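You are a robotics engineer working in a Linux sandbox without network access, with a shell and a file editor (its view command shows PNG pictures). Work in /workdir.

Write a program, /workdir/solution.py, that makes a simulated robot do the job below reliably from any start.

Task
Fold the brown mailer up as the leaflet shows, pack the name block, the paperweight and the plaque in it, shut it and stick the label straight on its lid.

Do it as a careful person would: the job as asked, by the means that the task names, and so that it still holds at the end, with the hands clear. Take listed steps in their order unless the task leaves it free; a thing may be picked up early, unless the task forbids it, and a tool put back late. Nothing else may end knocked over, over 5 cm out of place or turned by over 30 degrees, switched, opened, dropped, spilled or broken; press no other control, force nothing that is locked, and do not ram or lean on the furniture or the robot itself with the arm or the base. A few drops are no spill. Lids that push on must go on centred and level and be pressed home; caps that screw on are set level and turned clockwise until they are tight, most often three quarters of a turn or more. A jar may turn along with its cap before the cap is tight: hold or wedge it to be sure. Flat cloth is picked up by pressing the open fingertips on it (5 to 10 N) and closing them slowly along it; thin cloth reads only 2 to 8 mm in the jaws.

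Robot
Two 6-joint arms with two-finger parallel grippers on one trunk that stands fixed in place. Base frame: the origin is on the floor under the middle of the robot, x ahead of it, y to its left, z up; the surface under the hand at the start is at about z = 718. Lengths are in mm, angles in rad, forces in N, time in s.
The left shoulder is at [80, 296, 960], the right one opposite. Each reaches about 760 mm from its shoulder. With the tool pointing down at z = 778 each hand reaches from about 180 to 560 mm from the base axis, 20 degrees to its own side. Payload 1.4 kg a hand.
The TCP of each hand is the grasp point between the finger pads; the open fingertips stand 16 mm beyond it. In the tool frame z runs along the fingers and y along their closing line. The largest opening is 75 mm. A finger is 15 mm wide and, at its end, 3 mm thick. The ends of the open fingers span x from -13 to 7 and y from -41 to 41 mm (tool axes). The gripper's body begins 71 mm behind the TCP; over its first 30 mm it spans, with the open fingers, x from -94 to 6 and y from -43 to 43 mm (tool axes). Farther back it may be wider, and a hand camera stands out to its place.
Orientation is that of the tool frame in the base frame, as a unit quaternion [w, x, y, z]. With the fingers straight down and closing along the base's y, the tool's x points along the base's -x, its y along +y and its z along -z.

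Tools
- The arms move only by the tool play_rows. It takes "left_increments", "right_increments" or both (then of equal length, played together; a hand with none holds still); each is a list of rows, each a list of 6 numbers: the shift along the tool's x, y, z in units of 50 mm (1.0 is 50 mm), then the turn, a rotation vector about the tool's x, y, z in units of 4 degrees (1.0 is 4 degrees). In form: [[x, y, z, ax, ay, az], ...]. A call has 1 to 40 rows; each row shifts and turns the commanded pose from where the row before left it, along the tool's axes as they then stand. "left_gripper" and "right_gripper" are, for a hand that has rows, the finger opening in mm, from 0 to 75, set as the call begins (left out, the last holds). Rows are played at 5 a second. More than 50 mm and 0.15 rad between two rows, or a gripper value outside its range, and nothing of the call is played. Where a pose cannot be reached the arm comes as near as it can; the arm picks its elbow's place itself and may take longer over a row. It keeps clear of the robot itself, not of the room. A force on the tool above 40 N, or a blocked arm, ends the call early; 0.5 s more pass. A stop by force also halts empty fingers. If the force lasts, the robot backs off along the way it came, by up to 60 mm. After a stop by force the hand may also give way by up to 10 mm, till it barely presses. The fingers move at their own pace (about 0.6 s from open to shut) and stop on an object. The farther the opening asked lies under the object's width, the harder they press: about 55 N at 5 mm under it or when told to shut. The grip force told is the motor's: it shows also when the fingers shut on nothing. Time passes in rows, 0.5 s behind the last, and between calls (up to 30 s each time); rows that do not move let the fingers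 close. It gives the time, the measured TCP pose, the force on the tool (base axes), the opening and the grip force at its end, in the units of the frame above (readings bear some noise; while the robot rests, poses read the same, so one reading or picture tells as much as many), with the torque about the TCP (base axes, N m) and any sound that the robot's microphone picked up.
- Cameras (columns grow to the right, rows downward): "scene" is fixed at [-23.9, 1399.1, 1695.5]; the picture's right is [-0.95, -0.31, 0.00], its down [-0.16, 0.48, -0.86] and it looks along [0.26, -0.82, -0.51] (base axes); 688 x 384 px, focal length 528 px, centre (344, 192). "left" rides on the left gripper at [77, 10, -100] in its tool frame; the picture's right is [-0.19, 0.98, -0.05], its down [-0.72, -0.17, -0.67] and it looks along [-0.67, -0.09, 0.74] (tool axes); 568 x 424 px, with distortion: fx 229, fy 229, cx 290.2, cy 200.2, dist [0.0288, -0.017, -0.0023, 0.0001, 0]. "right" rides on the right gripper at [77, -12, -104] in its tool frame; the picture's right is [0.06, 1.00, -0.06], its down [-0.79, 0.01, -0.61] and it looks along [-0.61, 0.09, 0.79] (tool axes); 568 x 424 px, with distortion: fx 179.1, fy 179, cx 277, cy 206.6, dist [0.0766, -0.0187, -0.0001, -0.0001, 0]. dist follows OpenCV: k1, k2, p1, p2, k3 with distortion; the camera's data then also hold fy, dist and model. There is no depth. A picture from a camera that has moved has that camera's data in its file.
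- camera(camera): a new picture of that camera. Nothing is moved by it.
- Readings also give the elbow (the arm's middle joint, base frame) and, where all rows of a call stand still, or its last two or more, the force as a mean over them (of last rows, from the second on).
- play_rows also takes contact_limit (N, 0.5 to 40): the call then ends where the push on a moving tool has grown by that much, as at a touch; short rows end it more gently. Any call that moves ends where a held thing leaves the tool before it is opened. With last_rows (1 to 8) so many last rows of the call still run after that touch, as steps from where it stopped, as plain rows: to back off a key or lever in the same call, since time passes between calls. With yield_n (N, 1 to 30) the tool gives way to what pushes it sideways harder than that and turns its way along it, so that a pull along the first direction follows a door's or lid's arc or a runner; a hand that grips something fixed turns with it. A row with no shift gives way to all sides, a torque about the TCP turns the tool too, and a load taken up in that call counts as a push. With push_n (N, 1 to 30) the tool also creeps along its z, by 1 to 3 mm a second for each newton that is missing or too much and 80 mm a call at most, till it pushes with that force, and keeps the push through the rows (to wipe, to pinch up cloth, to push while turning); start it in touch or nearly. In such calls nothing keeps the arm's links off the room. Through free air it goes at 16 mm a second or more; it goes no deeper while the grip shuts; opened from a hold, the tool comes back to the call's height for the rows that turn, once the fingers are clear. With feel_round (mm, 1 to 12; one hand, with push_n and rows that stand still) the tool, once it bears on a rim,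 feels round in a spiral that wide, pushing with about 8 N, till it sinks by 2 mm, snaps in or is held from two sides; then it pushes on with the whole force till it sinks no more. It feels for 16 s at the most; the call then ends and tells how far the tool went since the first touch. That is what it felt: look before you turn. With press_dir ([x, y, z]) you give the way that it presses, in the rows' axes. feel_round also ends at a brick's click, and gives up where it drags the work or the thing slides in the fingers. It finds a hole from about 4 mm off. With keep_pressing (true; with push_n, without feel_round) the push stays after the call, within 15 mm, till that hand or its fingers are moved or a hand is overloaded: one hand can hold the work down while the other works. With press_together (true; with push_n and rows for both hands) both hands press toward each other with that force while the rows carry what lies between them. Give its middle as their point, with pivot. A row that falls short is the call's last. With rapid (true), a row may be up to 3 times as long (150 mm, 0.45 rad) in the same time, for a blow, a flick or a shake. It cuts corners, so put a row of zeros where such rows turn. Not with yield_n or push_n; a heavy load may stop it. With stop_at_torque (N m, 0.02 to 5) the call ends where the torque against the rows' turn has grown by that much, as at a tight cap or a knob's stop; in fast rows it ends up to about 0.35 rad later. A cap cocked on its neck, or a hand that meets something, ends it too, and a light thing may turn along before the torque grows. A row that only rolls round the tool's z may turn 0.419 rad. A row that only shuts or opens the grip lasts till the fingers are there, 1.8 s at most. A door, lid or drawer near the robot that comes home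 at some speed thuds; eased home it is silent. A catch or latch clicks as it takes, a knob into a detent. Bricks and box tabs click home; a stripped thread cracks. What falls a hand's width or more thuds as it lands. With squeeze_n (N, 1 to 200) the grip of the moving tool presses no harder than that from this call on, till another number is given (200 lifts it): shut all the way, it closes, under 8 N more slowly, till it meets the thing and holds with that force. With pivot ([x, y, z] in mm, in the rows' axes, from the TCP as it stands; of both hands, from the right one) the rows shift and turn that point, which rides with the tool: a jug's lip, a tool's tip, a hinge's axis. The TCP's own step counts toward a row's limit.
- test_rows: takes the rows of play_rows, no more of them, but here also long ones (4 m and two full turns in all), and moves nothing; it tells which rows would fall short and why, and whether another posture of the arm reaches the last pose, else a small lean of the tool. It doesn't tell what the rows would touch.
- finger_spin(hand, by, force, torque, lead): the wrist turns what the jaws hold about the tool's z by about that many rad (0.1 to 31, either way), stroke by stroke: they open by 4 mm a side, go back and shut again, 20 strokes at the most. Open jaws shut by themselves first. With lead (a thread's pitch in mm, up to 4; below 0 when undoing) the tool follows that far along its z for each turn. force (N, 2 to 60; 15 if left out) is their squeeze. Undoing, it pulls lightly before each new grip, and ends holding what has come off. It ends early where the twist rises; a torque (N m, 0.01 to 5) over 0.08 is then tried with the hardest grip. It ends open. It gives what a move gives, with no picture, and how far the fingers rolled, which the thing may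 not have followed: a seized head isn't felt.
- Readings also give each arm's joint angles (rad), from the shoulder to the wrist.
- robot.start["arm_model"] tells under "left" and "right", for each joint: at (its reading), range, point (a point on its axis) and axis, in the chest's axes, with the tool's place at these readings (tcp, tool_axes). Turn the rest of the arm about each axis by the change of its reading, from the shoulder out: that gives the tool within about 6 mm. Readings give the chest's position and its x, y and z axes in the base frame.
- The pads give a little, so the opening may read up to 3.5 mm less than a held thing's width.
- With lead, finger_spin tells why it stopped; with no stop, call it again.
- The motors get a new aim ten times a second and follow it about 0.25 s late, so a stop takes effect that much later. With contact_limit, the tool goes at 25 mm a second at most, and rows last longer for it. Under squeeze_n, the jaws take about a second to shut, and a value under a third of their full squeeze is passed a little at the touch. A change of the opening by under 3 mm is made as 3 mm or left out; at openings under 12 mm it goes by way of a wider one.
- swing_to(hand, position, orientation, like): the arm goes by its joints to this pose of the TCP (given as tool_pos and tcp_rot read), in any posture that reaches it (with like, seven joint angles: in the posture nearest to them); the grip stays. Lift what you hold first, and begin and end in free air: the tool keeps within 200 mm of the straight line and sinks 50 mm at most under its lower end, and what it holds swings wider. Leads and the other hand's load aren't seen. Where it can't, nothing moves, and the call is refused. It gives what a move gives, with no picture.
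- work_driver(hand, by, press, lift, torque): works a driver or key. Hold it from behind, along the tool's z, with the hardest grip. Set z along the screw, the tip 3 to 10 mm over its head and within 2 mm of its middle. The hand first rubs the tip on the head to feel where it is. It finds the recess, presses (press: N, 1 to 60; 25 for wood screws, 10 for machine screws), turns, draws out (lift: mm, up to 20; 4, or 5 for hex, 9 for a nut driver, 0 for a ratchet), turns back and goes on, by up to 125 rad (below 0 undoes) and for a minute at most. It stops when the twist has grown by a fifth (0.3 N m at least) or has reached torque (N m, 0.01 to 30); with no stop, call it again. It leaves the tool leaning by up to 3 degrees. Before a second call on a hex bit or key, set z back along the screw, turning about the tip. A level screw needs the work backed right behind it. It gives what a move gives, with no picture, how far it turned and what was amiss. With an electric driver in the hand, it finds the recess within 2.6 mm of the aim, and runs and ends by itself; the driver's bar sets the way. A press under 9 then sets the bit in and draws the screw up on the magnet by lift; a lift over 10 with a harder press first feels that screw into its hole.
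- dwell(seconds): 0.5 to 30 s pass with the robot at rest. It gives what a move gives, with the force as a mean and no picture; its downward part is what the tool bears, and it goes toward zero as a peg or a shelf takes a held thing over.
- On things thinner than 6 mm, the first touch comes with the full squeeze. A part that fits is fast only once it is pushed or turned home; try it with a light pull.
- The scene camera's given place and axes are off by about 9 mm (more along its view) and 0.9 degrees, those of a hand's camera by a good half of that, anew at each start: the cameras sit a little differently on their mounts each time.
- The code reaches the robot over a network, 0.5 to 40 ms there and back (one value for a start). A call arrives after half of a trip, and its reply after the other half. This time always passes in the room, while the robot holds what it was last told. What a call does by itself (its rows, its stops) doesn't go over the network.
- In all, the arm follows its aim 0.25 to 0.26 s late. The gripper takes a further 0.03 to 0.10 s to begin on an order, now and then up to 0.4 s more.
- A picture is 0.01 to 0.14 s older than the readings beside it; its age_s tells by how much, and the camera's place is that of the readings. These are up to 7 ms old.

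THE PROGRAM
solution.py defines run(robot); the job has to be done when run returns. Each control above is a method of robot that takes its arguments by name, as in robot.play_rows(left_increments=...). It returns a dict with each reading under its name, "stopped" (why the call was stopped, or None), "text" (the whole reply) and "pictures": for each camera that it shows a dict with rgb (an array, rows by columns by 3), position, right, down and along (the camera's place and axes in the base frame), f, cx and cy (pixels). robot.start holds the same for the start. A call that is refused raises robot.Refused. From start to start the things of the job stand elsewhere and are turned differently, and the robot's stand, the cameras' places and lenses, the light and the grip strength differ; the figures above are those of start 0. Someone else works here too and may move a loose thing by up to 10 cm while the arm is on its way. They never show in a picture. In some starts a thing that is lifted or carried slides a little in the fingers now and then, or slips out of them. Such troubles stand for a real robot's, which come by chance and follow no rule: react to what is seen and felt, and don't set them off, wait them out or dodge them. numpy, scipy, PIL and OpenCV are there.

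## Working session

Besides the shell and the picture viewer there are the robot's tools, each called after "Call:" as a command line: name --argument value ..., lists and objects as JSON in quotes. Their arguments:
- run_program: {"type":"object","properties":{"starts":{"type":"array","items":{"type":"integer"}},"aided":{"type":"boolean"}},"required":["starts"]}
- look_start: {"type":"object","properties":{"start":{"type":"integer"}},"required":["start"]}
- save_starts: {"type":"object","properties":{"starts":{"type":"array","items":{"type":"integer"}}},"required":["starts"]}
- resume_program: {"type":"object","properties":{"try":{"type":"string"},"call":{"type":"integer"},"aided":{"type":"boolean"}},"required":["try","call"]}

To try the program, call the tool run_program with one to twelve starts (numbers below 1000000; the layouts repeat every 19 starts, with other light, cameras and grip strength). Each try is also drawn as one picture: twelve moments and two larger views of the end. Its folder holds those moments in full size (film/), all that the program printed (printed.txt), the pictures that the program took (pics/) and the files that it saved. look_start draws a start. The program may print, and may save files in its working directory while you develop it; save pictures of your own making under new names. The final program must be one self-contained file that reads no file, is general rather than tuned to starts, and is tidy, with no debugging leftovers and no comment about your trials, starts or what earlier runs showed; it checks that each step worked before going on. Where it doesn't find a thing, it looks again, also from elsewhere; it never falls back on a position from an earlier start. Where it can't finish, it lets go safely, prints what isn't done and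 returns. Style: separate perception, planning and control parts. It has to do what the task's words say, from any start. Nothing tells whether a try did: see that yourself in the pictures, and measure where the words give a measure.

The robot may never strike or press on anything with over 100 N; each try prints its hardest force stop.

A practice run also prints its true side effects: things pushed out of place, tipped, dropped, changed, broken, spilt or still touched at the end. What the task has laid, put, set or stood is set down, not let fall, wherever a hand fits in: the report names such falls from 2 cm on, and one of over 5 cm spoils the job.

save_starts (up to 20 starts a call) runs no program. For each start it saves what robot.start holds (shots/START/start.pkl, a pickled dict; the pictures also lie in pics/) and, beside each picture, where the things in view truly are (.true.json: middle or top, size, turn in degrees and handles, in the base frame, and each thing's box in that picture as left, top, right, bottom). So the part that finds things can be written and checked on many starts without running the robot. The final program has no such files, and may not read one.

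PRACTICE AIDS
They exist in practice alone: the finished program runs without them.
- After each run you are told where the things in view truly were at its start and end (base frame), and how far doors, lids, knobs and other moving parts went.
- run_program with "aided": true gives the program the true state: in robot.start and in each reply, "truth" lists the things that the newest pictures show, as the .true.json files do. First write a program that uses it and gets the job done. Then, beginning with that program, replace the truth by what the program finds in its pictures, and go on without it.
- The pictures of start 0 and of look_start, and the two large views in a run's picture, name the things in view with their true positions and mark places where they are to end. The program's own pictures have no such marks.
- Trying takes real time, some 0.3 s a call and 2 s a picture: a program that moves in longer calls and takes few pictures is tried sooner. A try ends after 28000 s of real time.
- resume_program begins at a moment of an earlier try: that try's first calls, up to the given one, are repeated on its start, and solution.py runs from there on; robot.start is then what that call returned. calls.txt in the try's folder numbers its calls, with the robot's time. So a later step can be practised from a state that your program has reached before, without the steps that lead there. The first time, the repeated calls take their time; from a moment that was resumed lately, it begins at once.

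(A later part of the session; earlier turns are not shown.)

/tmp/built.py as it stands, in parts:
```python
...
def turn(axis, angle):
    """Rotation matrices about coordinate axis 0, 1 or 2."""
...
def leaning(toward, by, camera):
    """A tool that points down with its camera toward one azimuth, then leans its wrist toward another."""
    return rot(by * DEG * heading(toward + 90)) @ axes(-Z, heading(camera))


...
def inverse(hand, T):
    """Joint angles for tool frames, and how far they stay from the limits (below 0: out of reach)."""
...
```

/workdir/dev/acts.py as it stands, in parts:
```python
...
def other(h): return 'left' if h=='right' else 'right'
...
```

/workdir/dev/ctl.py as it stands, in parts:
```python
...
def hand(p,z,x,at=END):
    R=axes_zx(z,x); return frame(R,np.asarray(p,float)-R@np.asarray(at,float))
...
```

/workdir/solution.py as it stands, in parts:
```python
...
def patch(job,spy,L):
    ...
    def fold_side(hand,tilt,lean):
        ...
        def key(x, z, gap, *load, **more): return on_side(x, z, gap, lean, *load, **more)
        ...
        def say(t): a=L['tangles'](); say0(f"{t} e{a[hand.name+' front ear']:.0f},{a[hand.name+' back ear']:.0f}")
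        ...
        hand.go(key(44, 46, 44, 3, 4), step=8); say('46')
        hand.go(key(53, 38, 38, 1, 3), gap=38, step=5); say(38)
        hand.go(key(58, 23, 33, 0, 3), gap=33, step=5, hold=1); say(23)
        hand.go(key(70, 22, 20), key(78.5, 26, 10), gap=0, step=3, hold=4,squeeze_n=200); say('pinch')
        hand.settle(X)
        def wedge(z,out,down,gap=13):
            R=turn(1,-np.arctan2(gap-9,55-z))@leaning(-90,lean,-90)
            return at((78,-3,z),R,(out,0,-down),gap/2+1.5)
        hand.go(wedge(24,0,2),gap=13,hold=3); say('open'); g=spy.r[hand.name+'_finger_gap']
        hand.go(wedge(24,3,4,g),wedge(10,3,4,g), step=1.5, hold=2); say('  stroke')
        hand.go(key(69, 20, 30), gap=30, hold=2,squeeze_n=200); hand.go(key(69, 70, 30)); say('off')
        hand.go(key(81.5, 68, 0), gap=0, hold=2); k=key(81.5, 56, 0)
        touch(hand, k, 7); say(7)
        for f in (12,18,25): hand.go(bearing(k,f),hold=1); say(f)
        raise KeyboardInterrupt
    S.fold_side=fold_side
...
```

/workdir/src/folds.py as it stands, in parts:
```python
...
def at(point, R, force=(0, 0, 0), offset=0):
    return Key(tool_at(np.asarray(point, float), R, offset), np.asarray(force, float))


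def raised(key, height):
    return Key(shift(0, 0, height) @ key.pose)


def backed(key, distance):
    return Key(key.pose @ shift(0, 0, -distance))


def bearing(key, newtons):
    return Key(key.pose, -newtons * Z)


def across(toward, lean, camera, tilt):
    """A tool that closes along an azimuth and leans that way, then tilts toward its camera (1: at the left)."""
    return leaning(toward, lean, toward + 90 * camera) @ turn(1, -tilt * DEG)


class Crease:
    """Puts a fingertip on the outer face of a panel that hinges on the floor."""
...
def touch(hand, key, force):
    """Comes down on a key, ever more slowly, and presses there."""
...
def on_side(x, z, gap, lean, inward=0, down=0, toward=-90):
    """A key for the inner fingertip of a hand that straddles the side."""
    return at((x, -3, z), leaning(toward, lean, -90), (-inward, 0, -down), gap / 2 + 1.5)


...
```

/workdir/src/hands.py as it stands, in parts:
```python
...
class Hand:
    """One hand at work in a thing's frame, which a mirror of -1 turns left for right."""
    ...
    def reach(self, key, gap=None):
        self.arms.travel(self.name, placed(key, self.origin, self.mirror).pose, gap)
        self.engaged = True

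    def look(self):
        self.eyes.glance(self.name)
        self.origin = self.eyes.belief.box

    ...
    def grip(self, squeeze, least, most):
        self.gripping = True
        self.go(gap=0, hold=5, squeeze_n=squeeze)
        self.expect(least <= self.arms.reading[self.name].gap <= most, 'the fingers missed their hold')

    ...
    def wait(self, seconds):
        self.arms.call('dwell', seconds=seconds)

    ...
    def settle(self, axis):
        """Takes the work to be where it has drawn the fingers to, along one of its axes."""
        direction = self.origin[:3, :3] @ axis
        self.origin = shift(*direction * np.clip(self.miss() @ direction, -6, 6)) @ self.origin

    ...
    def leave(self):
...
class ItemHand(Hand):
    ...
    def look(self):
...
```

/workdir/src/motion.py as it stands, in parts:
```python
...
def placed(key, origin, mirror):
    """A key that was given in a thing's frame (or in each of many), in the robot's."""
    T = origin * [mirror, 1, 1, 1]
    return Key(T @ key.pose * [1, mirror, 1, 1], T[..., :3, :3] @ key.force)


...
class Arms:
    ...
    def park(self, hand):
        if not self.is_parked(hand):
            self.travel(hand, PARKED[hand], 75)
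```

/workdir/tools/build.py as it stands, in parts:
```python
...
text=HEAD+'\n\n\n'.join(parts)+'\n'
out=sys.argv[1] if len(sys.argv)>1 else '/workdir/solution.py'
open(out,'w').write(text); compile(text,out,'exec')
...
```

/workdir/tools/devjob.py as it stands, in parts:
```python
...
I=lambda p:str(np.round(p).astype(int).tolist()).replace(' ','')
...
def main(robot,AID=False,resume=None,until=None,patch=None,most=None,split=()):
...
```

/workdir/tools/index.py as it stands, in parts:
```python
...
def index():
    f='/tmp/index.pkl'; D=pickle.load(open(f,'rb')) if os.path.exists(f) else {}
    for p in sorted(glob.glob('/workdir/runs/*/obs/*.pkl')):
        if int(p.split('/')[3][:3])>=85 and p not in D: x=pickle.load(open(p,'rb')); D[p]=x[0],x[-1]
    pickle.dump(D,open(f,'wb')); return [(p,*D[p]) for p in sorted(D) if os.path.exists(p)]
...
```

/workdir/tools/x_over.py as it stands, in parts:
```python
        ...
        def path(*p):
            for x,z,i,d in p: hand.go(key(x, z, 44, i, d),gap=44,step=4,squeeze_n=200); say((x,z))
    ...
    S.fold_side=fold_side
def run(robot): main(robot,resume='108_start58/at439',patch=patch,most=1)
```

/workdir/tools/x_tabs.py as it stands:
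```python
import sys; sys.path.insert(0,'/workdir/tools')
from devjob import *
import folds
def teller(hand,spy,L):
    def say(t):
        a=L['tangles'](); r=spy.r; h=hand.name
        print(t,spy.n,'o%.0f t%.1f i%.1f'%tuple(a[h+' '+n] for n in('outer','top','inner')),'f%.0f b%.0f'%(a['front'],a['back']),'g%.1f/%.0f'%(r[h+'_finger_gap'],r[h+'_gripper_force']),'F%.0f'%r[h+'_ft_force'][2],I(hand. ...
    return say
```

```bash
cd /workdir && cat runs/120_start58/printed.txt | tail -22; cat src/geometry.py | sed -n 1,132p; sed -n 1,96p src/arm.py
```

```text
over e100,98 464 o92 t67.3 i9.2 f82 b81 g0.0/39 F5 [-5,0,0] 
over e89,85 465 o33 t104.5 i8.3 f82 b81 g0.0/38 F4 [3,-1,-3] 
free e89,85 467 o43 t60.8 i1.5 f82 b81 g0.0/38 F0 [0,0,-1] 
up e92,92 469 o91 t60.1 i1.2 f82 b81 g72.4/1 F0 [-6,0,3] 
44 e93,93 470 o91 t60.0 i1.2 f82 b81 g44.5/1 F2 [-6,0,4] 
46 e89,90 471 o88 t83.8 i27.6 f83 b82 g43.8/0 F12 [-3,-12,-2] 
38 e91,91 472 o89 t86.9 i41.1 f83 b83 g38.0/1 F4 [-4,-4,-3] 
23 e89,90 473 o88 t87.4 i58.5 f83 b83 g33.5/1 F2 [-4,0,0] 
pinch e90,90 477 o90 t68.2 i111.8 f83 b83 g8.5/51 F-5 [-3,1,-2] 
open e92,92 478 o91 t68.9 i105.3 f82 b83 g14.2/9 F2 [-4,-1,0] 
  stroke e90,90 482 o90 t73.0 i107.1 f82 b83 g14.4/2 F3 [-2,-1,-3] 
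off e90,89 484 o90 t74.1 i104.9 f82 b83 g30.4/0 F-2 [1,-2,0] 
7 e90,89 487 o90 t75.6 i103.4 f82 b83 g0.0/35 F5 [-1,-1,-1] 
12 e90,89 488 o90 t75.9 i103.2 f82 b83 g0.0/36 F12 [-1,-3,-2] 
18 e90,89 489 o90 t76.6 i102.5 f82 b83 g0.0/36 F19 [1,-4,-4] 
25 e90,90 490 o90 t77.3 i101.7 f82 b83 g0.0/36 F24 [2,-7,-8] 
import re
from collections import Counter, namedtuple
from contextlib import ExitStack, contextmanager, suppress
from itertools import product

import cv2
import numpy as np
from scipy import ndimage, optimize, spatial, special
from scipy.spatial.transform import Rotation

# ======================================================================================================
# Geometry (mm, N; angles in degrees, but joint angles and rotation vectors in rad)
# ======================================================================================================

DEG = np.pi / 180
X, Y, Z = np.eye(3)


class Setback(Exception):
    """A step did not go as meant: the hands let go, and the job is looked at anew."""


def norm(v):
    return np.linalg.norm(v, axis=-1)


def unit(v):
    return np.asarray(v, float) / (norm(v)[..., None] + 1e-12)


def dot(a, b):
    return (a * b).sum(-1)


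def wrap(degrees, period=360):
    return (degrees + period / 2) % period - period / 2


def grid(*axes):
    return np.stack(np.meshgrid(*axes, indexing='ij'), -1).astype(float)


def heading(azimuth):
    return np.array([np.cos(azimuth * DEG), np.sin(azimuth * DEG), 0])


def turn(axis, angle):
    """Rotation matrices about coordinate axis 0, 1 or 2."""
    R = np.zeros(np.shape(angle) + (3, 3))
    i, j = (axis + 1) % 3, (axis + 2) % 3
    R[..., axis, axis] = 1
    R[..., i, i] = R[..., j, j] = np.cos(angle)
    R[..., j, i], R[..., i, j] = np.sin(angle), -np.sin(angle)
    return R


def rot(vector):
    return cv2.Rodrigues(np.asarray(vector, float))[0]


def rotvec(R):
    return Rotation.from_matrix(R).as_rotvec()


def axes(z, x):
    """The rotation with this z axis and its x axis as near to x as may be."""
    y = unit(np.cross(z, x))
    return np.column_stack([np.cross(y, unit(z)), y, unit(z)])


def frame(R, p=(0, 0, 0)):
    T = np.zeros(np.broadcast_shapes(np.shape(R)[:-2], np.shape(p)[:-1]) + (4, 4))
    T[..., :3, :3], T[..., :3, 3], T[..., 3, 3] = R, p, 1
    return T


def shift(x, y, z):
    return frame(np.eye(3), (x, y, z))


def level(place, height):
    """Level frames from places (x, y, yaw)."""
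    place = np.asarray(place, float)
    return frame(turn(2, place[..., 2] * DEG), place * [1, 1, 0] + height * Z)


def place_of(T):
    return np.array([T[0, 3], T[1, 3], np.arctan2(T[1, 0], T[0, 0]) / DEG])


def about(point, axis, degrees):
    R = rot(unit(axis) * degrees * DEG)
    return frame(R, point - R @ point)


def inv(T):
    return frame(T[:3, :3].T, -T[:3, :3].T @ T[:3, 3])


def apply(T, points):
    """Points in one frame, or a list of points in each of many frames."""
    origin = T[:3, 3] if T.ndim == 2 else T[..., None, :3, 3]
    return np.asarray(points, float) @ np.swapaxes(T[..., :3, :3], -1, -2) + origin


def nudged(T, twist):
    return frame(rot(twist[3:]) @ T[:3, :3], T[:3, 3] + twist[:3])


def blend(A, B, share):
    return nudged(A, share * np.r_[B[:3, 3] - A[:3, 3], rotvec(B[:3, :3] @ A[:3, :3].T)])


def solid(T, low, high):
    """A cuboid, as the frame of its middle and its half sizes."""
    return T @ shift(*np.add(low, high) / 2), np.subtract(high, low) / 2


def clearance(centres, radii, solids):
    """The least distance between sets of balls and some cuboids."""
    least = np.full(centres.shape[:-2], 1e3)
    for T, half in solids:
        out = abs((centres - T[:3, 3]) @ T[:3, :3]) - half
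        least = np.minimum(least, (norm(np.maximum(out, 0)) + np.minimum(out.max(-1), 0) - radii).min(-1))
    return least


def apart(first, second):
    """The least distance between two sets of balls."""
    (a, a_radii), (b, b_radii) = first, second
    square = dot(a, a)[..., :, None] + dot(b, b)[..., None, :] - 2 * a @ np.swapaxes(b, -1, -2)
    return (np.sqrt(np.maximum(square, 0)) - a_radii[:, None] - b_radii).min((-1, -2))
from geometry import *

# ======================================================================================================
# Model of the robot
# ======================================================================================================

HANDS = ('left', 'right')
SIDE = {'left': 1, 'right': -1}
OTHER = {'left': 'right', 'right': 'left'}
SHOULDER = {hand: np.array([60, 300 * SIDE[hand], 960.]) for hand in HANDS}
LIMITS = np.array([[-2.5, -1.535, .28, -1.535, -1.535, -2.059], [2.5, 2.059, 3.05, 1.535, 1.535, 2.059]])
UPPER_ARM, FOREARM, CRANK, WRIST = 264, np.hypot(60, 245), np.arctan2(60, 245), 74
WRIST_TO_TCP = np.array([44, 0, 166.3])
JOINT_LEVER = np.array([450, 450, 350, 250, 200, 130.])
JOINT_STIFFNESS = np.array([290, 280, 225, 13.2, 13.2, 13.2]) * 1e3
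JOINT_LAG = np.array([.002, .002, .002, .009, .009, .009])
FINGER_BALLS = np.array([(1, 1.5, 10, 6), (-6, 2, -4, 11), (-4, 5, -24, 11), (-26, 5, -26, 12),
                         (-8, 10, -50, 15), (-40, 10, -52, 17), (-74, 10, -58, 18)])
HAND_BALLS = np.array([(x, y, -88, 31) for x in (-21, -67) for y in (-20, 20)]
                      + [(-44, 0, -125, 36), (-44, 0, -166, 36), (35, 0, -111, 16), (82, 0, -110, 24)])
TRUNK = [solid(np.eye(4), (-200, -436, 785), (164, 436, 866)),
         solid(np.eye(4), (0, -370, 860), (125, -235, 1000)),
         solid(np.eye(4), (0, 235, 860), (125, 370, 1000))]


def fingertip(offset=0):
    """A point of the fingers' ends, this far along their closing line."""
    return np.array([1, offset, 16.])


def leaning(toward, by, camera):
    """A tool that points down with its camera toward one azimuth, then leans its wrist toward another."""
    return rot(by * DEG * heading(toward + 90)) @ axes(-Z, heading(camera))


def tool_at(point, R, offset=0):
    return frame(R, point - R @ fingertip(offset))


def forward(hand, q):
    """Tool frames, joint places and joint axes for joint angles."""
    base = turn(2, q[..., 0])
    places = [SHOULDER[hand] + reach * base[..., 0] for reach in (0, 20)]
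    for length, pitch in ((UPPER_ARM, q[..., 1]), (FOREARM, q[..., 1] + q[..., 2] - CRANK),
                          (WRIST, q[..., 1:4].sum(-1))):
        link = base @ turn(1, pitch)
        places.append(places[-1] + length * link[..., 2])
    R = link @ turn(0, q[..., 4]) @ turn(2, q[..., 5])
    return (frame(R, places[-1] + R @ WRIST_TO_TCP), np.stack(places + places[-1:], -2),
            np.stack([base[..., 2]] + 3 * [base[..., 1]] + [link[..., 0], R[..., 2]], -2))


def inverse(hand, T):
    """Joint angles for tool frames, and how far they stay from the limits (below 0: out of reach)."""
    wrist = T[..., :3, 3] - T[..., :3, :3] @ WRIST_TO_TCP - SHOULDER[hand]
    azimuth = np.arctan2(wrist[..., 1], wrist[..., 0])
    R = turn(2, -azimuth) @ T[..., :3, :3]
    pitch = np.arctan2(R[..., 0, 2], R[..., 2, 2]) % (2 * np.pi)
    out, up = norm(wrist[..., :2]) - 20 - WRIST * np.sin(pitch), wrist[..., 2] - WRIST * np.cos(pitch)
    stretch = (out ** 2 + up ** 2 - UPPER_ARM ** 2 - FOREARM ** 2) / (2 * UPPER_ARM * FOREARM)
    bend = np.arccos(np.clip(stretch, -1, 1))
    rise = np.arctan2(out, up) - np.arctan2(FOREARM * np.sin(bend), UPPER_ARM + FOREARM * np.cos(bend))
    q = np.stack([azimuth, rise, bend + CRANK, pitch - rise - bend - CRANK,
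                  -np.arcsin(np.clip(R[..., 1, 2], -1, 1)), np.arctan2(R[..., 1, 0], R[..., 1, 1])], -1)
    return q, np.minimum(np.minimum(q - LIMITS[0], LIMITS[1] - q).min(-1), .94 - stretch)


def loaded(hand, q, force):
    """The joint angles to ask for, so that the soft arm rests at q and its fingertips exert the force."""
    T, places, joint_axes = forward(hand, q)
    tip = T[..., :3, :3] @ fingertip() + T[..., :3, 3]
    return q + dot(np.cross(joint_axes, tip[..., None, :] - places), force[..., None, :]) / JOINT_STIFFNESS


def balls(hand, q, gap):
    """Centres and radii of balls that cover the fingers, the hand and the forearm."""
    T, places, joint_axes = forward(hand, q)
    finger = FINGER_BALLS + [0, gap / 2, 0, 0]
    tool = np.vstack([finger, finger * [1, -1, 1, 1], HAND_BALLS])
    elbow, knuckle, wrist = (places[..., i, :] for i in (2, 3, 4))
    arm = [wrist - 66 * joint_axes[..., 4, :], (wrist + knuckle) / 2 - 34 * joint_axes[..., 4, :]]
    arm += [knuckle + share * (elbow - knuckle) for share in (0, .25, .5, .75, 1)]
    return (np.concatenate([apply(T, tool[:, :3]), np.stack(arm, -2)], -2),
            np.r_[tool[:, 3], 37, 28, 48, 36, 36, 45, 55])


class Reading:
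    """What the motors of one arm tell."""

    def __init__(self, reply, hand):
        w, *xyz = reply[hand + '_tcp_rot']
        self.hand = hand
        self.pose = frame(Rotation.from_quat([*xyz, w]).as_matrix(), reply[hand + '_tool_pos'])
        self.joints = inverse(hand, self.pose)[0]
        self.gap = reply[hand + '_finger_gap']
        self.force = np.array(reply[hand + '_ft_force'])
```

```bash
cd /workdir && python - <<'E'
s=open('solution.py').read()
a=s.index("        hand.go(key(81.5, 68, 0)"); b=s.index("        raise KeyboardInterrupt")
s=s[:a]+'''        other=Hand(hand.eyes,hand.partner); other.engaged=True; hand.leave(); other.leave(); hand.arms.park(other.name); say('alone')
        for cam in (-1,1):
          for ln in (0,15,30):
            print(cam,ln,[round(float(inverse(hand.name,placed(at((82,0,57),across(-90,ln,cam,t)),hand.origin,hand.mirror).pose)[1]),2) for t in (0,10,20)])
        k=at((82,0,57),across(-90,10,1,0))
        hand.reach(raised(k,30),0); hand.look()
        touch(hand, k, 7); say(7)
        for f in (12,18,25,30): hand.go(bearing(k,f),hold=1); say(f)
        hand.leave(); say('left')
'''+s[b:]
open('solution.py','w').write(s)
E
```

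```text
(no output)
```

Call:
resume_program --try "108_start58" --call 439 --aided true

```text
start 58: the program ran to its end; ended at 1263 s after 59 calls; force stops 0; side effects: none; picture: runs/121_start58/film.png
truly, at the start (base frame, mm): brown mailer middle [268.0, 51.0, 714.0], turned -99.0 degrees; name block middle [263.0, 327.0, 722.0], turned -121.0 degrees; brown mailer inside top [272.0, 50.0, 716.0], turned -99.0 degrees; paperweight middle [461.0, 191.0, 721.0], turned -138.0 degrees; plaque middle [355.0, 290.0, 721.0], turned -44.0 degrees; label middle [353.0, -410.0, 788.0], turned -89.0 degrees; brown mailer right outer wall middle [250.0, -64.0, 714.0], turned to -0.0 degrees (shut 90.0, open 0.0); brown mailer right wall top middle [246.0, -94.0, 714.0], turned to 0.0 degrees (shut 90.0, open 0.0); brown mailer right back ear middle [330.0, -68.0, 714.0], turned to 0.0 degrees (shut 90.0, open 0.0); brown mailer right inner wall middle [241.0, -124.0, 714.0], turned to 0.0 degrees (shut 90.0, open 0.0); brown mailer right front ear middle [173.0, -44.0, 714.0], turned to -0.0 degrees (shut 90.0, open 0.0); brown mailer back wall middle [348.0, 39.0, 714.0], turned to -0.0 degrees (shut 90.0, open 0.0); brown mailer front wall middle [188.0, 63.0, 714.0], turned to 0.0 degrees (shut 90.0, open 0.0); brown mailer left inner wall middle [295.0, 226.0, 714.0], turned to 0.0 degrees (shut 90.0, open 0.0); brown mailer left wall top middle [290.0, 196.0, 714.0], turned to 0.0 degrees (shut 90.0, open 0.0); brown mailer right lid wing middle [413.0, -69.0, 714.0], turned to 0.0 degrees (shut 90.0, open 0.0)
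truly, at the end (base frame, mm): brown mailer middle [430.0, 45.0, 714.0], turned -90.0 degrees; name block middle [263.0, 327.0, 722.0], turned -121.0 degrees; brown mailer inside top [434.0, 45.0, 716.0], turned -90.0 degrees; paperweight middle [437.0, 427.0, 721.0], turned -142.0 degrees; plaque middle [355.0, 290.0, 721.0], turned -44.0 degrees; label middle [353.0, -410.0, 788.0], turned -89.0 degrees; label feeder middle [396.0, -409.0, 750.0], turned -89.0 degrees; brown mailer left inner wall middle [429.0, 210.0, 758.0], turned to 1.1 degrees (shut 90.0, open 0.0); brown mailer left wall top middle [429.0, 186.0, 740.0], turned to 11.2 degrees (shut 90.0, open 0.0); brown mailer left front ear middle [396.0, 130.0, 743.0], turned to 88.8 degrees (shut 90.0, open 0.0); brown mailer left lid wing middle [519.0, 142.0, 813.0], turned to 0.0 degrees (shut 90.0, open 0.0); brown mailer left outer wall middle [429.0, 158.0, 726.0], turned to 25.3 degrees (shut 90.0, open 0.0); brown mailer left back ear middle [463.0, 131.0, 743.0], turned to 86.9 degrees (shut 90.0, open 0.0); brown mailer front wall middle [373.0, 44.0, 741.0], turned to 83.0 degrees (shut 90.0, open 0.0); brown mailer right wall top middle [430.0, -41.0, 770.0], turned to 70.1 degrees (shut 90.0, open 0.0); brown mailer right front ear middle [397.0, -41.0, 743.0], turned to 89.4 degrees (shut 90.0, open 0.0)
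truly, parts that move: brown mailer right outer wall turns from 90 (shut) to 0 (open) degrees: -0 at the start, -0 to 91.2 on the way, 89.7 at the end; brown mailer right wall top turns from 90 (shut) to 0 (open) degrees: 0 at the start, 0 to 107.6 on the way, 70.1 at the end; brown mailer right back ear turns from 90 (shut) to 0 (open) degrees: 0 at the start, 0 to 96.1 on the way, 89.4 at the end; brown mailer right inner wall turns from 90 (shut) to 0 (open) degrees: 0 at the start, 0 to 112.3 on the way, 107.7 at the end; brown mailer right front ear turns from 90 (shut) to 0 (open) degrees: -0 at the start, -0 to 98 on the way, 89.4 at the end; brown mailer back wall turns from 90 (shut) to 0 (open) degrees: -0 at the start, -0 to 92.1 on the way, 82.6 at the end; brown mailer front wall turns from 90 (shut) to 0 (open) degrees: 0 at the start, 0 to 90 on the way, 83 at the end; brown mailer left inner wall turns from 90 (shut) to 0 (open) degrees: 0 at the start, 0 to 2.1 on the way, 1.1 at the end
over e98,96 464 o91 t68.5 i9.0 f83 b81 g0.0/39 F6 [-4,-1,0] 
over e89,85 465 o35 t106.0 i7.5 f83 b81 g0.0/39 F4 [2,-1,-2] 
free e89,85 467 o43 t62.4 i1.5 f83 b81 g0.0/38 F-1 [0,1,0] 
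up e90,92 469 o90 t61.3 i1.2 f83 b81 g72.4/1 F0 [-5,0,2] 
44 e95,94 470 o91 t61.1 i1.2 f82 b81 g44.5/1 F1 [-6,0,4] 
46 e89,90 471 o88 t83.4 i28.4 f83 b82 g43.9/0 F10 [-3,-12,-2] 
38 e90,92 472 o89 t87.4 i39.9 f83 b83 g38.0/0 F4 [-4,-5,-2] 
23 e90,90 473 o88 t89.1 i56.8 f83 b83 g33.5/1 F4 [-4,0,0] 
pinch e90,90 474 o90 t67.7 i112.3 f83 b84 g8.5/50 F-4 [-3,1,-2] 
open e90,90 475 o90 t69.4 i110.6 f83 b83 g11.1/46 F9 [-2,-1,0] 
  stroke e90,90 476 o90 t69.6 i108.6 f83 b83 g11.4/3 F7 [1,-1,-1] 
off e90,90 478 o90 t69.6 i108.5 f83 b83 g30.3/0 F-1 [1,-2,-2] 
alone e90,90 483 o90 t69.8 i108.3 f83 b83 g30.3/0 F-1 [-1,-2,0] 
-1 0 [-0.05, -0.12, -0.2]
-1 15 [-0.09, -0.19, -0.3]
-1 30 [-0.11, -0.23, -0.38]
1 0 [0.34, 0.52, 0.68]
1 15 [0.66, 0.85, 1.0]
1 30 [0.93, 1.07, 0.92]
7 e89,89 488 o90 t70.2 i107.8 f83 b83 g0.0/36 F7 [-3,0,-2] 
12 e89,89 489 o90 t70.3 i107.7 f83 b83 g0.0/36 F14 [-3,0,-3] 
18 e89,89 490 o90 t70.5 i107.5 f83 b83 g0.0/36 F21 [-2,-1,-4] 
25 e89,89 491 o90 t70.6 i107.3 f83 b83 g0.0/36 F28 [-1,-3,-7] 
30 e89,89 492 o90 t70.7 i107.2 f83 b83 g0.0/36 F27 [1,-4,-10] 
left e89,89 494 o90 t70.1 i107.7 f83 b83 g0.0/36 F-2 [0,-2,-2]
```

```bash
cd /workdir && sed -i "s/hand.go(wedge(24,0,2),gap=13,hold=3)/hand.go(wedge(24,0,2),gap=13,hold=7)/; /for cam in/,+2d" solution.py && grep -n "wedge\|k=at" solution.py
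```

```text
29:        def wedge(z,out,down,gap=13):
32:        hand.go(wedge(24,0,2),gap=13,hold=7); say('open'); g=spy.r[hand.name+'_finger_gap']
33:        hand.go(wedge(24,3,4,g),wedge(10,3,4,g), step=1.5, hold=2); say('  stroke')
36:        k=at((82,0,57),across(-90,10,1,0))
```

Call:
resume_program --try "108_start58" --call 439 --aided true

```text
start 58: the program ran to its end; ended at 1293 s after 67 calls; force stops 1, the hardest at 40 N; side effects: none; picture: runs/122_start58/film.png
truly, at the start (base frame, mm): brown mailer middle [268.0, 51.0, 714.0], turned -99.0 degrees; name block middle [263.0, 327.0, 722.0], turned -121.0 degrees; brown mailer inside top [272.0, 50.0, 716.0], turned -99.0 degrees; paperweight middle [461.0, 191.0, 721.0], turned -138.0 degrees; plaque middle [355.0, 290.0, 721.0], turned -44.0 degrees; label middle [353.0, -410.0, 788.0], turned -89.0 degrees; brown mailer right outer wall middle [250.0, -64.0, 714.0], turned to -0.0 degrees (shut 90.0, open 0.0); brown mailer right wall top middle [246.0, -94.0, 714.0], turned to 0.0 degrees (shut 90.0, open 0.0); brown mailer right back ear middle [330.0, -68.0, 714.0], turned to 0.0 degrees (shut 90.0, open 0.0); brown mailer right inner wall middle [241.0, -124.0, 714.0], turned to 0.0 degrees (shut 90.0, open 0.0); brown mailer right front ear middle [173.0, -44.0, 714.0], turned to -0.0 degrees (shut 90.0, open 0.0); brown mailer back wall middle [348.0, 39.0, 714.0], turned to -0.0 degrees (shut 90.0, open 0.0); brown mailer front wall middle [188.0, 63.0, 714.0], turned to 0.0 degrees (shut 90.0, open 0.0); brown mailer left inner wall middle [295.0, 226.0, 714.0], turned to 0.0 degrees (shut 90.0, open 0.0); brown mailer left wall top middle [290.0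, 196.0, 714.0], turned to 0.0 degrees (shut 90.0, open 0.0); brown mailer right lid wing middle [413.0, -69.0, 714.0], turned to 0.0 degrees (shut 90.0, open 0.0)
truly, at the end (base frame, mm): brown mailer middle [427.0, 44.0, 714.0], turned -89.0 degrees; name block middle [263.0, 327.0, 722.0], turned -121.0 degrees; brown mailer inside top [431.0, 44.0, 716.0], turned -89.0 degrees; paperweight middle [437.0, 427.0, 721.0], turned -142.0 degrees; plaque middle [355.0, 290.0, 721.0], turned -44.0 degrees; label middle [353.0, -410.0, 788.0], turned -89.0 degrees; label feeder middle [396.0, -409.0, 750.0], turned -89.0 degrees; brown mailer left inner wall middle [425.0, 209.0, 758.0], turned to 1.1 degrees (shut 90.0, open 0.0); brown mailer left wall top middle [425.0, 185.0, 739.0], turned to 11.2 degrees (shut 90.0, open 0.0); brown mailer left lid wing middle [506.0, 142.0, 816.0], turned to 0.0 degrees (shut 90.0, open 0.0); brown mailer left front ear middle [394.0, 129.0, 741.0], turned to 88.9 degrees (shut 90.0, open 0.0); brown mailer left outer wall middle [425.0, 158.0, 726.0], turned to 25.0 degrees (shut 90.0, open 0.0); brown mailer left back ear middle [457.0, 131.0, 741.0], turned to 86.9 degrees (shut 90.0, open 0.0); brown mailer front wall middle [372.0, 43.0, 741.0], turned to 87.6 degrees (shut 90.0, open 0.0); brown mailer tuck flap middle [543.0, 46.0, 882.0], turned to -1.3 degrees (shut 90.0, open 0.0); brown mailer right wall top middle [428.0, -41.0, 770.0], turned to 80.4 degrees (shut 90.0, open 0.0)
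truly, parts that move: brown mailer right outer wall turns from 90 (shut) to 0 (open) degrees: -0 at the start, -0 to 91.8 on the way, 89.5 at the end; brown mailer right wall top turns from 90 (shut) to 0 (open) degrees: 0 at the start, 0 to 109.3 on the way, 80.4 at the end; brown mailer right back ear turns from 90 (shut) to 0 (open) degrees: 0 at the start, 0 to 100.1 on the way, 89.4 at the end; brown mailer right inner wall turns from 90 (shut) to 0 (open) degrees: 0 at the start, 0 to 112.2 on the way, 98.8 at the end; brown mailer right front ear turns from 90 (shut) to 0 (open) degrees: -0 at the start, -0 to 102.3 on the way, 89.4 at the end; brown mailer back wall turns from 90 (shut) to 0 (open) degrees: -0 at the start, -0 to 92.1 on the way, 87.6 at the end; brown mailer front wall turns from 90 (shut) to 0 (open) degrees: 0 at the start, 0 to 89.4 on the way, 87.6 at the end; brown mailer left inner wall turns from 90 (shut) to 0 (open) degrees: 0 at the start, 0 to 2.1 on the way, 1.1 at the end
over e101,99 464 o92 t68.2 i9.0 f82 b81 g0.0/38 F6 [-3,-1,0] 
over e89,85 465 o35 t109.2 i7.5 f82 b81 g0.0/39 F3 [3,-1,-3] 
free e89,85 467 o44 t63.5 i1.5 f82 b81 g0.0/38 F-2 [0,0,0] 
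up e94,93 469 o91 t62.3 i1.2 f82 b81 g72.4/1 F2 [-5,1,2] 
44 e102,100 470 o92 t62.3 i1.2 f82 b80 g44.5/1 F3 [-6,0,4] 
46 e95,96 471 o90 t80.9 i30.4 f82 b81 g43.8/0 F9 [-3,-11,-2] 
38 e97,97 472 o91 t80.8 i45.6 f82 b82 g38.1/1 F5 [-4,-4,-3] 
23 e93,93 473 o90 t82.6 i63.6 f82 b82 g32.8/0 F4 [-3,0,0] 
pinch e90,90 477 o90 t67.7 i112.2 f83 b83 g8.5/51 F-5 [-2,0,-2] 
open e90,90 478 o90 t74.3 i105.9 f83 b82 g11.4/4 F2 [-2,-1,0] 
  stroke e90,89 479 o90 t80.3 i100.0 f83 b85 g14.3/2 F1 [4,-4,-3] CLICK
off e90,89 481 o90 t80.4 i98.8 f83 b87 g30.3/0 F-2 [2,-1,0] CLICK
alone e89,89 486 o90 t80.4 i98.8 f88 b88 g30.3/0 F-2 [-1,-1,-1] CLICK
```

```bash
cd /workdir && for r in 110 111 112 113 114 115 119; do echo "== $r"; grep -v "^over\|^free" runs/${r}_start58/printed.txt | cut -c1-75 | tail -24; done; ls runs/113_start58; tail -5 runs/122_start58/fine.txt
```

```text
== 110
pinch 467 o90.0 t66.4 i113.5 f82 b82 g8.5/50 F18 [-5,1,-4] False apart18
open 468 o89.5 t65.3 i107.6 f82 b82 g13.7/1 F17 [-5,1,-4] False apart16
g9 469 o89.6 t65.8 i109.0 f82 b82 g12.9/0 F17 [-5,1,-4] False apart14
pinch 586 o90.4 t61.0 i118.7 f87 b81 g8.3/51 F18 [-4,2,-2] False apart26
open 587 o89.8 t60.5 i112.6 f87 b81 g13.4/1 F17 [-4,2,-2] False apart26
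g9 588 o89.8 t62.5 i112.3 f87 b81 g12.7/1 F18 [-4,2,-2] False apart24
== 111
  d13 473 o90 t63.5 i116.2 f82 b82 g8.5/27 F14 [-3,-1,-4] 
  d17 474 o90 t63.6 i116.1 f82 b82 g8.5/26 F24 [-5,-1,-4] 
  d17 475 o90 t64.1 i115.7 f82 b82 g8.5/26 F26 [-6,-3,-3] 
open 478 o89 t58.5 i101.7 f82 b82 g15.9/1 F-2 [0,2,-2] 
7.5 479 o90 t63.9 i115.9 f82 b82 g8.5/34 F0 [-1,1,-1] 
17 480 o90 t63.8 i115.9 f82 b82 g8.5/35 F-0 [-1,1,-1] 
17 481 o90 t63.7 i116.0 f82 b82 g8.5/34 F1 [-1,1,-1] 
  d17 482 o90 t63.5 i116.2 f82 b82 g8.5/34 F19 [-5,-1,-5] 
  d22 483 o90 t63.6 i116.2 f82 b82 g8.5/34 F26 [-8,-4,-8] 
  d22 484 o90 t63.6 i116.1 f82 b82 g8.5/34 F31 [-8,-5,-5] 
open 487 o89 t63.8 i105.7 f82 b82 g15.0/1 F-2 [1,3,-1] 
7.5 488 o90 t66.2 i113.7 f82 b82 g8.7/22 F1 [0,1,-1] 
17 489 o90 t66.2 i113.7 f82 b82 g8.7/22 F1 [0,1,-1] 
17 490 o90 t66.2 i113.7 f82 b82 g8.7/22 F1 [0,1,-1] 
  d17 491 o90 t66.2 i113.7 f82 b82 g8.7/22 F19 [-4,-1,-4] 
  d22 492 o90 t68.1 i111.8 f82 b82 g8.8/22 F26 [-7,-4,-8] 
  d22 493 o90 t69.0 i111.0 f82 b82 g8.8/23 F28 [-6,-5,-6] 
open 496 o89 t57.0 i101.8 f82 b82 g16.2/2 F-1 [-1,2,-1] 
7.5 497 o90 t61.1 i118.4 f82 b82 g8.5/23 F-0 [-2,1,-1] 
21 498 o90 t61.1 i118.5 f82 b82 g8.5/23 F0 [-2,1,-1] 
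21 499 o90 t61.0 i118.5 f82 b82 g8.5/23 F-0 [-2,1,-1] 
  d21 500 o90 t61.2 i118.4 f82 b82 g8.5/23 F22 [-8,-3,-7] 
  d27 501 o90 t69.1 i110.9 f82 b82 g8.8/24 F30 [-10,-5,-10] 
  d27 502 o90 t70.9 i109.2 f82 b82 g9.0/25 F31 [-10,-5,-8] 
== 112
53 465 o92 t79.6 i25.6 f83 b81 g44.2/0 F4 [0,4,-1] 
close 466 o91 t81.8 i30.9 f83 b82 g22.4/6 F7 [0,6,-1] 
50 467 o91 t82.4 i39.4 f83 b82 g21.6/2 F9 [0,3,-2] 
46 468 o88 t81.2 i69.6 f83 b83 g20.9/3 F3 [-3,1,-7] 
41 469 o88 t83.7 i70.0 f83 b83 g20.7/0 F3 [-4,2,-6] 
35 470 o88 t85.2 i72.2 f83 b83 g20.8/1 F4 [-4,2,-4] 
28 471 o89 t85.7 i75.4 f83 b83 g20.8/1 F4 [-3,2,-3] 
23 472 o89 t86.2 i76.8 f83 b83 g20.8/2 F3 [-2,2,-2] 
pinch 473 o90 t68.5 i111.5 f83 b83 g8.6/38 F-4 [0,1,-3] 
open 474 o89 t69.9 i102.8 f83 b83 g13.7/0 F-1 [1,3,-2] 
9 478 o90 t70.0 i109.8 f83 b83 g9.4/3 F0 [1,1,0] 
  d8 479 o90 t74.4 i105.8 f83 b83 g9.4/3 F6 [-1,1,-3] 
  d12 480 o90 t75.6 i104.6 f83 b83 g9.4/4 F6 [-2,0,-5] 
  d12 481 o90 t77.4 i102.9 f83 b83 g9.4/4 F7 [-3,0,-6] 
open 483 o90 t76.5 i102.5 f83 b83 g14.4/0 F-2 [-1,-1,-1] 
8.5 484 o90 t76.7 i103.6 f83 b83 g8.8/30 F-0 [-1,0,-1] 
  d8 485 o90 t76.7 i103.6 f83 b83 g8.8/30 F12 [-3,0,-1] 
  d12 486 o90 t77.2 i103.1 f83 b83 g8.8/30 F26 [-4,-1,1] 
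  d12 487 o90 t78.0 i102.3 f83 b83 g8.8/30 F28 [-4,-2,1] 
open 489 o90 t77.3 i101.7 f83 b83 g13.9/0 F-2 [-1,-1,-2] 
8.5 490 o90 t77.4 i102.9 f83 b83 g9.4/8 F1 [-1,0,-2] 
  d8 491 o90 t78.6 i101.7 f83 b83 g9.4/8 F10 [-3,-1,-2] 
  d12 492 o90 t80.1 i100.3 f83 b83 g9.4/8 F11 [-3,-1,-4] 
  d12 493 o90 t80.2 i100.1 f83 b83 g9.4/8 F11 [-3,0,-4] CLICK
== 113
open 469 o90 t68.9 i105.2 f83 b82 g12.5/1 F-2 [2,2,0] 
9 470 o90 t67.9 i112.0 f83 b82 g8.5/51 F-1 [1,1,0] 
open 472 o89 t67.5 i102.3 f83 b82 g15.1/0 F-1 [1,3,-1] 
8.8 473 o90 t68.9 i111.1 f83 b82 g9.2/5 F0 [0,2,0] 
  stroke 474 o90 t71.4 i108.7 f83 b82 g9.2/5 F9 [0,1,-1] 
open 476 o89 t66.1 i105.4 f83 b82 g14.4/1 F-0 [0,3,-3] 
8.6 480 o90 t68.5 i111.6 f82 b82 g8.5/50 F-5 [-1,1,-2] 
open 482 o89 t67.8 i105.3 f82 b82 g14.4/1 F-0 [1,1,0] 
8.4 483 o90 t69.0 i111.0 f82 b82 g8.7/31 F0 [0,1,0] 
open 485 o89 t67.7 i104.1 f82 b82 g13.9/0 F-2 [0,3,0] 
8.8 486 o90 t68.7 i111.3 f82 b82 g8.8/31 F-1 [1,0,1] 
open 488 o89 t67.8 i104.2 f82 b82 g13.9/1 F-4 [1,2,0] 
8.6 492 o90 t68.7 i111.3 f82 b82 g9.1/7 F1 [0,1,0] 
  stroke 493 o90 t70.1 i109.9 f82 b82 g9.2/8 F11 [1,0,1] 
open 495 o89 t65.9 i105.1 f82 b82 g14.4/1 F-1 [1,3,0] 
8.4 496 o90 t68.7 i111.3 f82 b82 g8.8/21 F0 [0,1,-1] 
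open 498 o89 t67.4 i104.2 f82 b82 g14.0/1 F-2 [0,2,-1] 
8.8 499 o90 t69.0 i111.0 f82 b82 g9.2/6 F0 [0,1,-1] 
  stroke 500 o90 t69.9 i110.1 f82 b82 g9.2/7 F10 [0,1,2] 
open 502 o89 t65.2 i105.4 f82 b82 g14.4/0 F-0 [1,2,1] 
8.6 506 o90 t68.4 i111.6 f82 b82 g8.5/51 F-1 [0,1,0] 
open 508 o89 t66.5 i104.9 f82 b82 g14.0/1 F-1 [1,2,0] 
8.4 509 o90 t68.3 i111.7 f82 b82 g8.8/24 F0 [0,1,0] 
off 511 o52 t44.2 i66.5 f82 b82 g29.8/0 F-2 [-1,-1,-1] 
== 114
69 465 o92 t49.7 i9.6 f82 b81 g27.7/0 F4 [-1,9,-1] 
62 466 o92 t71.8 i9.4 f82 b81 g27.8/0 F4 [-1,9,-2] 
54 467 o92 t78.3 i18.6 f82 b81 g27.7/0 F9 [-1,9,0] 
48 468 o92 t71.2 i44.2 f82 b81 g28.2/1 F9 [0,12,-1] 
42 469 o89 t71.0 i68.9 f82 b81 g26.4/3 F4 [-1,9,-4] 
35 470 o88 t75.4 i72.5 f82 b81 g26.3/1 F4 [-2,7,-4] 
28 471 o88 t76.3 i77.2 f82 b81 g26.4/1 F4 [-2,7,-4] 
23 472 o88 t76.2 i81.0 f82 b81 g26.3/1 F2 [-1,5,-3] 
pinch 473 o90 t69.1 i110.9 f82 b82 g8.8/22 F-8 [0,2,-4] 
pinch 474 o90 t69.0 i111.0 f82 b82 g8.6/37 F-6 [0,2,-4] 
open 475 o89 t66.4 i106.1 f82 b82 g13.8/1 F-0 [-1,3,-2] 
10 476 o90 t68.5 i111.5 f82 b82 g8.5/42 F-6 [0,0,-2] 
  stroke 477 o90 t68.5 i111.5 f82 b82 g8.5/42 F29 [-3,-3,4] 
open 479 o90 t66.2 i110.0 f82 b82 g11.4/0 F-2 [-1,1,-1] 
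9.5 480 o90 t68.6 i111.4 f82 b82 g9.0/14 F0 [-1,0,-1] 
  stroke 481 o90 t68.9 i111.1 f82 b82 g10.1/1 F2 [-8,-2,-8] 
open 483 o89 t64.0 i107.5 f82 b82 g14.4/1 F-3 [-2,2,-3] 
10 484 o90 t67.0 i107.8 f82 b82 g13.1/1 F-2 [-1,0,-1] 
  stroke 485 o90 t70.0 i110.1 f82 b82 g9.2/5 F8 [0,-1,-3] 
open 487 o89 t64.5 i106.9 f82 b82 g14.4/0 F-0 [1,2,-2] 
9.5 488 o90 t67.2 i109.3 f82 b82 g12.3/4 F-0 [0,1,-1] 
  stroke 489 o90 t69.9 i110.1 f82 b82 g9.2/6 F9 [0,-1,-2] 
open 491 o89 t64.0 i106.9 f82 b82 g14.4/1 F-4 [1,2,0] 
off 493 o56 t42.3 i67.1 f82 b82 g30.4/0 F-2 [0,-1,-1] 
== 115
(80, 74) 464 o91 t30.5 i6.4 f82 b81 g27.7/0 F1 [-1,10,1] 
(73, 69) 465 o92 t48.2 i9.6 f82 b81 g27.7/0 F4 [-1,10,-1] 
(69, 61) 466 o92 t74.1 i9.6 f82 b81 g27.9/0 F5 [-1,9,-2] 
(78, 60) 467 o88 t82.8 i9.9 f82 b81 g28.1/0 F3 [1,10,-3] 
(88, 57) 468 o85 t85.3 i11.9 f82 b81 g28.2/1 F5 [1,17,-1] 
(98, 53) 469 o85 t85.4 i13.2 f82 b81 g28.3/2 F8 [1,26,2] 
(106, 47) 470 o85 t82.0 i28.0 f82 b82 g28.6/3 F10 [1,33,4] 
(111, 42) 471 o87 t74.9 i65.8 f82 b82 g28.7/4 F7 [1,36,3] 
wait 472 o87 t75.7 i67.9 f82 b82 g28.6/4 F4 [1,36,2] 
(98, 55) 475 o80 t68.0 i48.3 f82 b82 g28.3/1 F4 [1,19,1] 
(88, 59) 476 o77 t66.9 i46.8 f82 b82 g27.9/0 F4 [-1,9,-2] 
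(78, 61) 477 o75 t64.6 i46.2 f82 b82 g27.9/0 F2 [-3,3,-3] 
(66, 58) 478 o85 t64.9 i46.5 f82 b81 g28.1/0 F1 [-3,6,-4] 
(60, 48) 479 o89 t72.2 i52.1 f82 b81 g28.1/0 F3 [-3,3,-2] 
(58, 38) 480 o89 t78.9 i61.3 f82 b82 g28.2/2 F3 [-2,1,-2] 
(62, 23) 481 o88 t80.4 i73.6 f82 b82 g28.1/0 F3 [0,1,-1] 
pinch 485 o90 t67.7 i112.3 f82 b82 g8.5/51 F-5 [1,3,-2] 
open 486 o89 t67.8 i104.4 f82 b82 g14.6/1 F-2 [0,3,-2] 
off 488 o56 t46.5 i64.1 f82 b82 g29.6/0 F-2 [-2,1,-2] 
7 491 o51 t46.2 i63.4 f82 b82 g0.0/39 F18 [0,0,6] 
12 492 o51 t46.2 i63.4 f82 b82 g0.0/39 F24 [-1,1,5] 
18 493 o51 t46.2 i63.4 f82 b82 g0.0/39 F27 [-3,1,1] 
25 494 o51 t46.2 i63.4 f82 b82 g0.0/40 F30 [-5,0,-4] 
== 119
(96, 62) 468 o62 t90.9 i9.6 f82 b81 g44.2/0 F1 [-4,0,-3] 
(110, 56) 469 o42 t95.4 i8.3 f82 b81 g44.2/0 F3 [0,-1,-3] 
(111, 46) 470 o32 t110.9 i5.7 f82 b82 g43.9/0 F8 [2,-2,-2] 
wait 471 o32 t111.1 i5.7 f82 b82 g43.9/0 F7 [2,-2,-2] 
(108, 70) 472 o51 t69.1 i1.9 f82 b80 g44.3/0 F-2 [0,-2,-2] 
(85, 72) 473 o69 t75.5 i1.9 f82 b78 g44.2/0 F2 [-6,1,0] 
(68, 68) 474 o80 t80.0 i2.3 f82 b78 g44.2/0 F1 [-11,2,1] 
(59, 61) 475 o84 t81.5 i8.9 f82 b78 g44.2/0 F3 [-9,0,0] 
(56, 51) 476 o91 t74.3 i23.4 f82 b80 g44.3/0 F6 [-11,1,1] 
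38 477 o93 t53.1 i66.9 f81 b80 g38.4/0 F7 [-6,3,2] 
23 478 o88 t71.6 i75.3 f81 b80 g33.5/1 F3 [-3,2,-1] 
pinch 479 o90 t68.6 i111.4 f81 b81 g8.5/47 F-7 [-2,3,-3] 
open 480 o90 t68.8 i109.4 f82 b81 g13.0/3 F-0 [-2,0,-1] 
(2, 30) 481 o90 t69.2 i110.4 f82 b81 g12.9/2 F-2 [0,-1,-3] 
  stroke 482 o90 t70.1 i109.9 f82 b82 g12.6/0 F0 [2,-3,-7] 
(4, 30) 483 o90 t69.7 i110.3 f82 b82 g13.1/3 F-6 [3,-5,-7] 
  stroke 484 o90 t71.0 i109.1 f82 b82 g12.7/1 F2 [3,-4,-6] 
(6, 30) 485 o90 t70.6 i109.5 f82 b82 g13.1/3 F-6 [5,-6,-7] 
  stroke 486 o90 t71.6 i108.6 f82 b82 g12.9/2 F4 [6,-5,-5] 
off 488 o90 t72.9 i106.0 f82 b82 g29.9/0 F-2 [0,-1,-2] 
7 491 o90 t74.4 i104.6 f82 b82 g0.0/39 F18 [0,1,5] 
12 492 o90 t74.4 i104.6 f82 b82 g0.0/40 F22 [-1,0,4] 
18 493 o90 t74.4 i104.6 f82 b82 g0.0/40 F27 [-1,-2,1] 
25 494 o90 t74.4 i104.6 f82 b82 g0.0/40 F30 [-1,-5,-5] 
at439.pkl
calls.txt
film
film.png
fine.txt
log.txt
meant
obs
pics
printed.txt
solution.py
499 pl  l[-49,17,152] d[0,-1,0] F[-2,-5,0] g75
501 pl  l[-314,-141,292] d[-2,-1,-1] F[0,2,2] g75
502 pl  r[28,-23,152] d[-1,3,0] F[4,-5,-1] g75
504 pl  r[57,14,152] d[1,-1,0] F[0,-1,0] g75
506 pl  r[395,-164,292] d[0,-1,0] F[0,2,1] g75
```

```bash
cd /workdir && for s in 58 59 60 61 62; do echo == $s; grep -E " (f|b)1[34][0-9]" runs/108_start$s/fine.txt | cut -c1-150 | head -4;  grep -E "^ *=|STEP" runs/108_start$s/log.txt | grep -oE "STEP [0-9]+| [fb][0-9]+ " | tr -d '\n' | cut -c1-260; echo; done
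```

```text
== 58
165 pl  r[12,24,23] d[2,6,-2] F[6,12,15] g0 b140 l-46 t-4 rbe-10 lbe-10
166 dw  b143 l-50 rbe-20 lbe-20
219 pl  r[41,-17,24] d[0,-1,3] F[1,-7,11] g0 f143 rfe-18 lfe-18
220 dw  f145 rfe-26 lfe-26
STEP 1 f25 STEP 2 b81 STEP 3 b74  f87 STEP 4 f81 STEP 5 b71 STEP 6STEP 7 f79 STEP 8STEP 9STEP 10 f81  f86  f82  f84 

== 59
162 pl  l[-9,18,25] d[1,2,0] F[-8,14,21] g0 b146 l-48 t-4 rbe-25 lbe-25
163 dw  b149 l-50 rbe-38 lbe-38
214 pl  r[38,-17,23] d[-1,0,1] F[-2,-12,13] g0 f145 rfe-22 lfe-22
215 dw  f147 rfe-28 lfe-28
STEP 1 f24 STEP 2 b85 STEP 3 b82  f88 STEP 4 f82 STEP 5 b75 STEP 6 f81 STEP 7 b77 STEP 8STEP 9STEP 10 f85  f88 STEP 11STEP 12 f89 STEP 13STEP 14STEP 15STEP 16 b90 STEP 17STEP 18STEP 19STEP 20STEP 21

== 60
108 pl  l[-9,23,22] d[0,8,-2] F[-4,13,15] g0 b141 l-40 rbe-12 lbe-12
109 dw  b143 l-42 rbe-20 lbe-20
138 pl  r[-40,-17,22] d[1,0,2] F[0,-13,13] g0 f147 rfe-28 lfe-28
STEP 1 f24 STEP 2 b82 STEP 3 f90 STEP 4 f88  f84 STEP 5 b72 STEP 6STEP 7STEP 8STEP 9STEP 10 f88 STEP 11STEP 12STEP 13STEP 14STEP 15 f90 STEP 16 b90 STEP 17STEP 18STEP 19STEP 20STEP 21

== 61
189 pl  l[-7,22,23] d[3,7,-1] F[-6,15,16] g0 b142 l-49 t-4 rbe-15 lbe-15
190 dw  b145 l-52 rbe-24 lbe-24
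219 pl  r[-40,-18,23] d[0,-1,2] F[1,-11,14] g0 f146 rfe-25 lfe-25
220 dw  f148 rfe-34 lfe-34
STEP 1 f25 STEP 2 b82 STEP 3 f88 STEP 4 f87  f83 STEP 5 b73 STEP 6 f81 STEP 7STEP 8STEP 9STEP 10 f88 STEP 11STEP 12 f89 STEP 13STEP 14STEP 15 b90 STEP 16STEP 17STEP 18STEP 19STEP 20 b91 STEP 21

== 62
128 pl  r[16,28,21] d[3,6,-3] F[8,16,20] g0 b141 l-33 rbe-13 lbe-13
129 dw  b143 l-35 rbe-20 lbe-20
157 pl  l[38,-16,23] d[-1,1,2] F[-2,-11,14] g0 f148 rfe-28 lfe-28
STEP 1 f25 STEP 2 b82 STEP 3 f90 STEP 4 f88  f84 STEP 5 b73 STEP 6STEP 7STEP 8STEP 9STEP 10 f88 STEP 11STEP 12 f89 STEP 13STEP 14STEP 15 b90 STEP 16STEP 17STEP 18STEP 19STEP 20 b91 STEP 21
```

```bash
cd /workdir && cat > solution.py <<'E'
import sys; sys.path.insert(0,'/workdir/tools')
from x_tabs import *
import steps as S
def hold_ears(hand, lean):
    hand.reach(at((85, 0, 68), leaning(-90, lean, -90)), 30)
    hand.look()
    key = at((85, 5, 8), leaning(-90, lean, -90))
    hand.go(raised(key, 9))
    hand.grip(22, 1, 9)
    hand.go(*(bearing(raised(key, height), force) for height, force in ((8, 5), (6, 9), (4, 13), (2, 13), (0, 13))))
def patch(job,spy,L):
    old=folds.fold_side
    def fold_side(hand,tilt,lean):
        if not isinstance(hand,Hand): return old(hand,tilt,lean)
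        def key(x, z, gap, *load, **more): return on_side(x, z, gap, lean, *load, **more)
        say0=teller(hand,spy,L)
        def say(t): a=L['tangles'](); m=spy.truth['brown mailer']; say0(f"{t} e{a[hand.name+' front ear']:.0f},{a[hand.name+' back ear']:.0f} {I([*m['centre'][:2],m['yaw'],m['tilt']])}")
        crease = Crease('right outer', -27, -1, tilt)
        hand.reach(crease.key(15, 135, 30), 0)
        hand.look()
        hand.go(crease.key(12, 104, 40), *(crease.key(fold, radius, 38, lift=1.5)
                                           for fold, radius in ((24, 86), (40, 76), (55, 70), (68, 70))),
                key(95, 72, 0, 2, toward=-55), step=15)
        for p in (((80,74,3,1),(73,69,4,3),(69,61,2,5)),((81,63,1,5),(96,62,1,5),(110,56,1,5),(111,46,1.5,5))):
            hand.go(*(key(x,z,0,i,d,toward=-55) for x,z,i,d in p),step=5); say('over')
        hand.wait(6)
        hand.go(key(115,75,0,toward=-55),key(140,70,0,toward=-55)); say('free')
        other=Hand(hand.eyes,hand.partner,-hand.mirror); other.engaged=True; other.leave(); hold_ears(other,35); say('ears')
        hand.go(backed(crease.key(25,50,42,72),25),gap=72,squeeze_n=200); hand.look()
        hand.go(*(crease.key(fold, 48, 42, 72, lift=np.interp(fold, (50, 90), (0, 5))) for fold in np.linspace(30, 90, 6)), step=15); say('up')
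        hand.go(crease.key(90, 48, 38, 44, lift=5), gap=44, hold=2); say('44')
        hand.go(key(44, 46, 44, 3, 4), step=8); say('46')
        hand.go(key(53, 38, 38, 1, 3), gap=38, step=5); say(38)
        hand.go(key(58, 23, 33, 0, 3), gap=33, step=5, hold=1); say(23)
        hand.go(key(70, 22, 20), key(78.5, 26, 10), gap=0, step=3, hold=4,squeeze_n=200); say('pinch')
        hand.settle(X)
        def wedge(z,out,down,gap=13.5):
            R=turn(1,-np.arctan2(gap-9,55-z))@leaning(-90,lean,-90)
            return at((78,-3,z),R,(out,0,-down),gap/2+1.5)
        hand.go(wedge(24,0,2),gap=13,hold=7); say('open')
        hand.go(wedge(24,3,4),wedge(10,3,4), step=1.5, hold=2); say('  stroke')
        hand.go(key(69, 20, 30), gap=30, hold=2,squeeze_n=200); hand.go(key(69, 70, 30)); say('off')
        hand.go(key(81.5, 68, 0), gap=0, hold=2); k=key(81.5, 56, 0)
        touch(hand, k, 7); say(7)
        for f in (12,18,25): hand.go(bearing(k,f),hold=1); say(f)
        hand.leave(); other.leave(); say('left')
        raise KeyboardInterrupt
    S.fold_side=fold_side
def run(robot): main(robot,resume='108_start58/at439',patch=patch,most=1)
E
```

```text
(no output)
```

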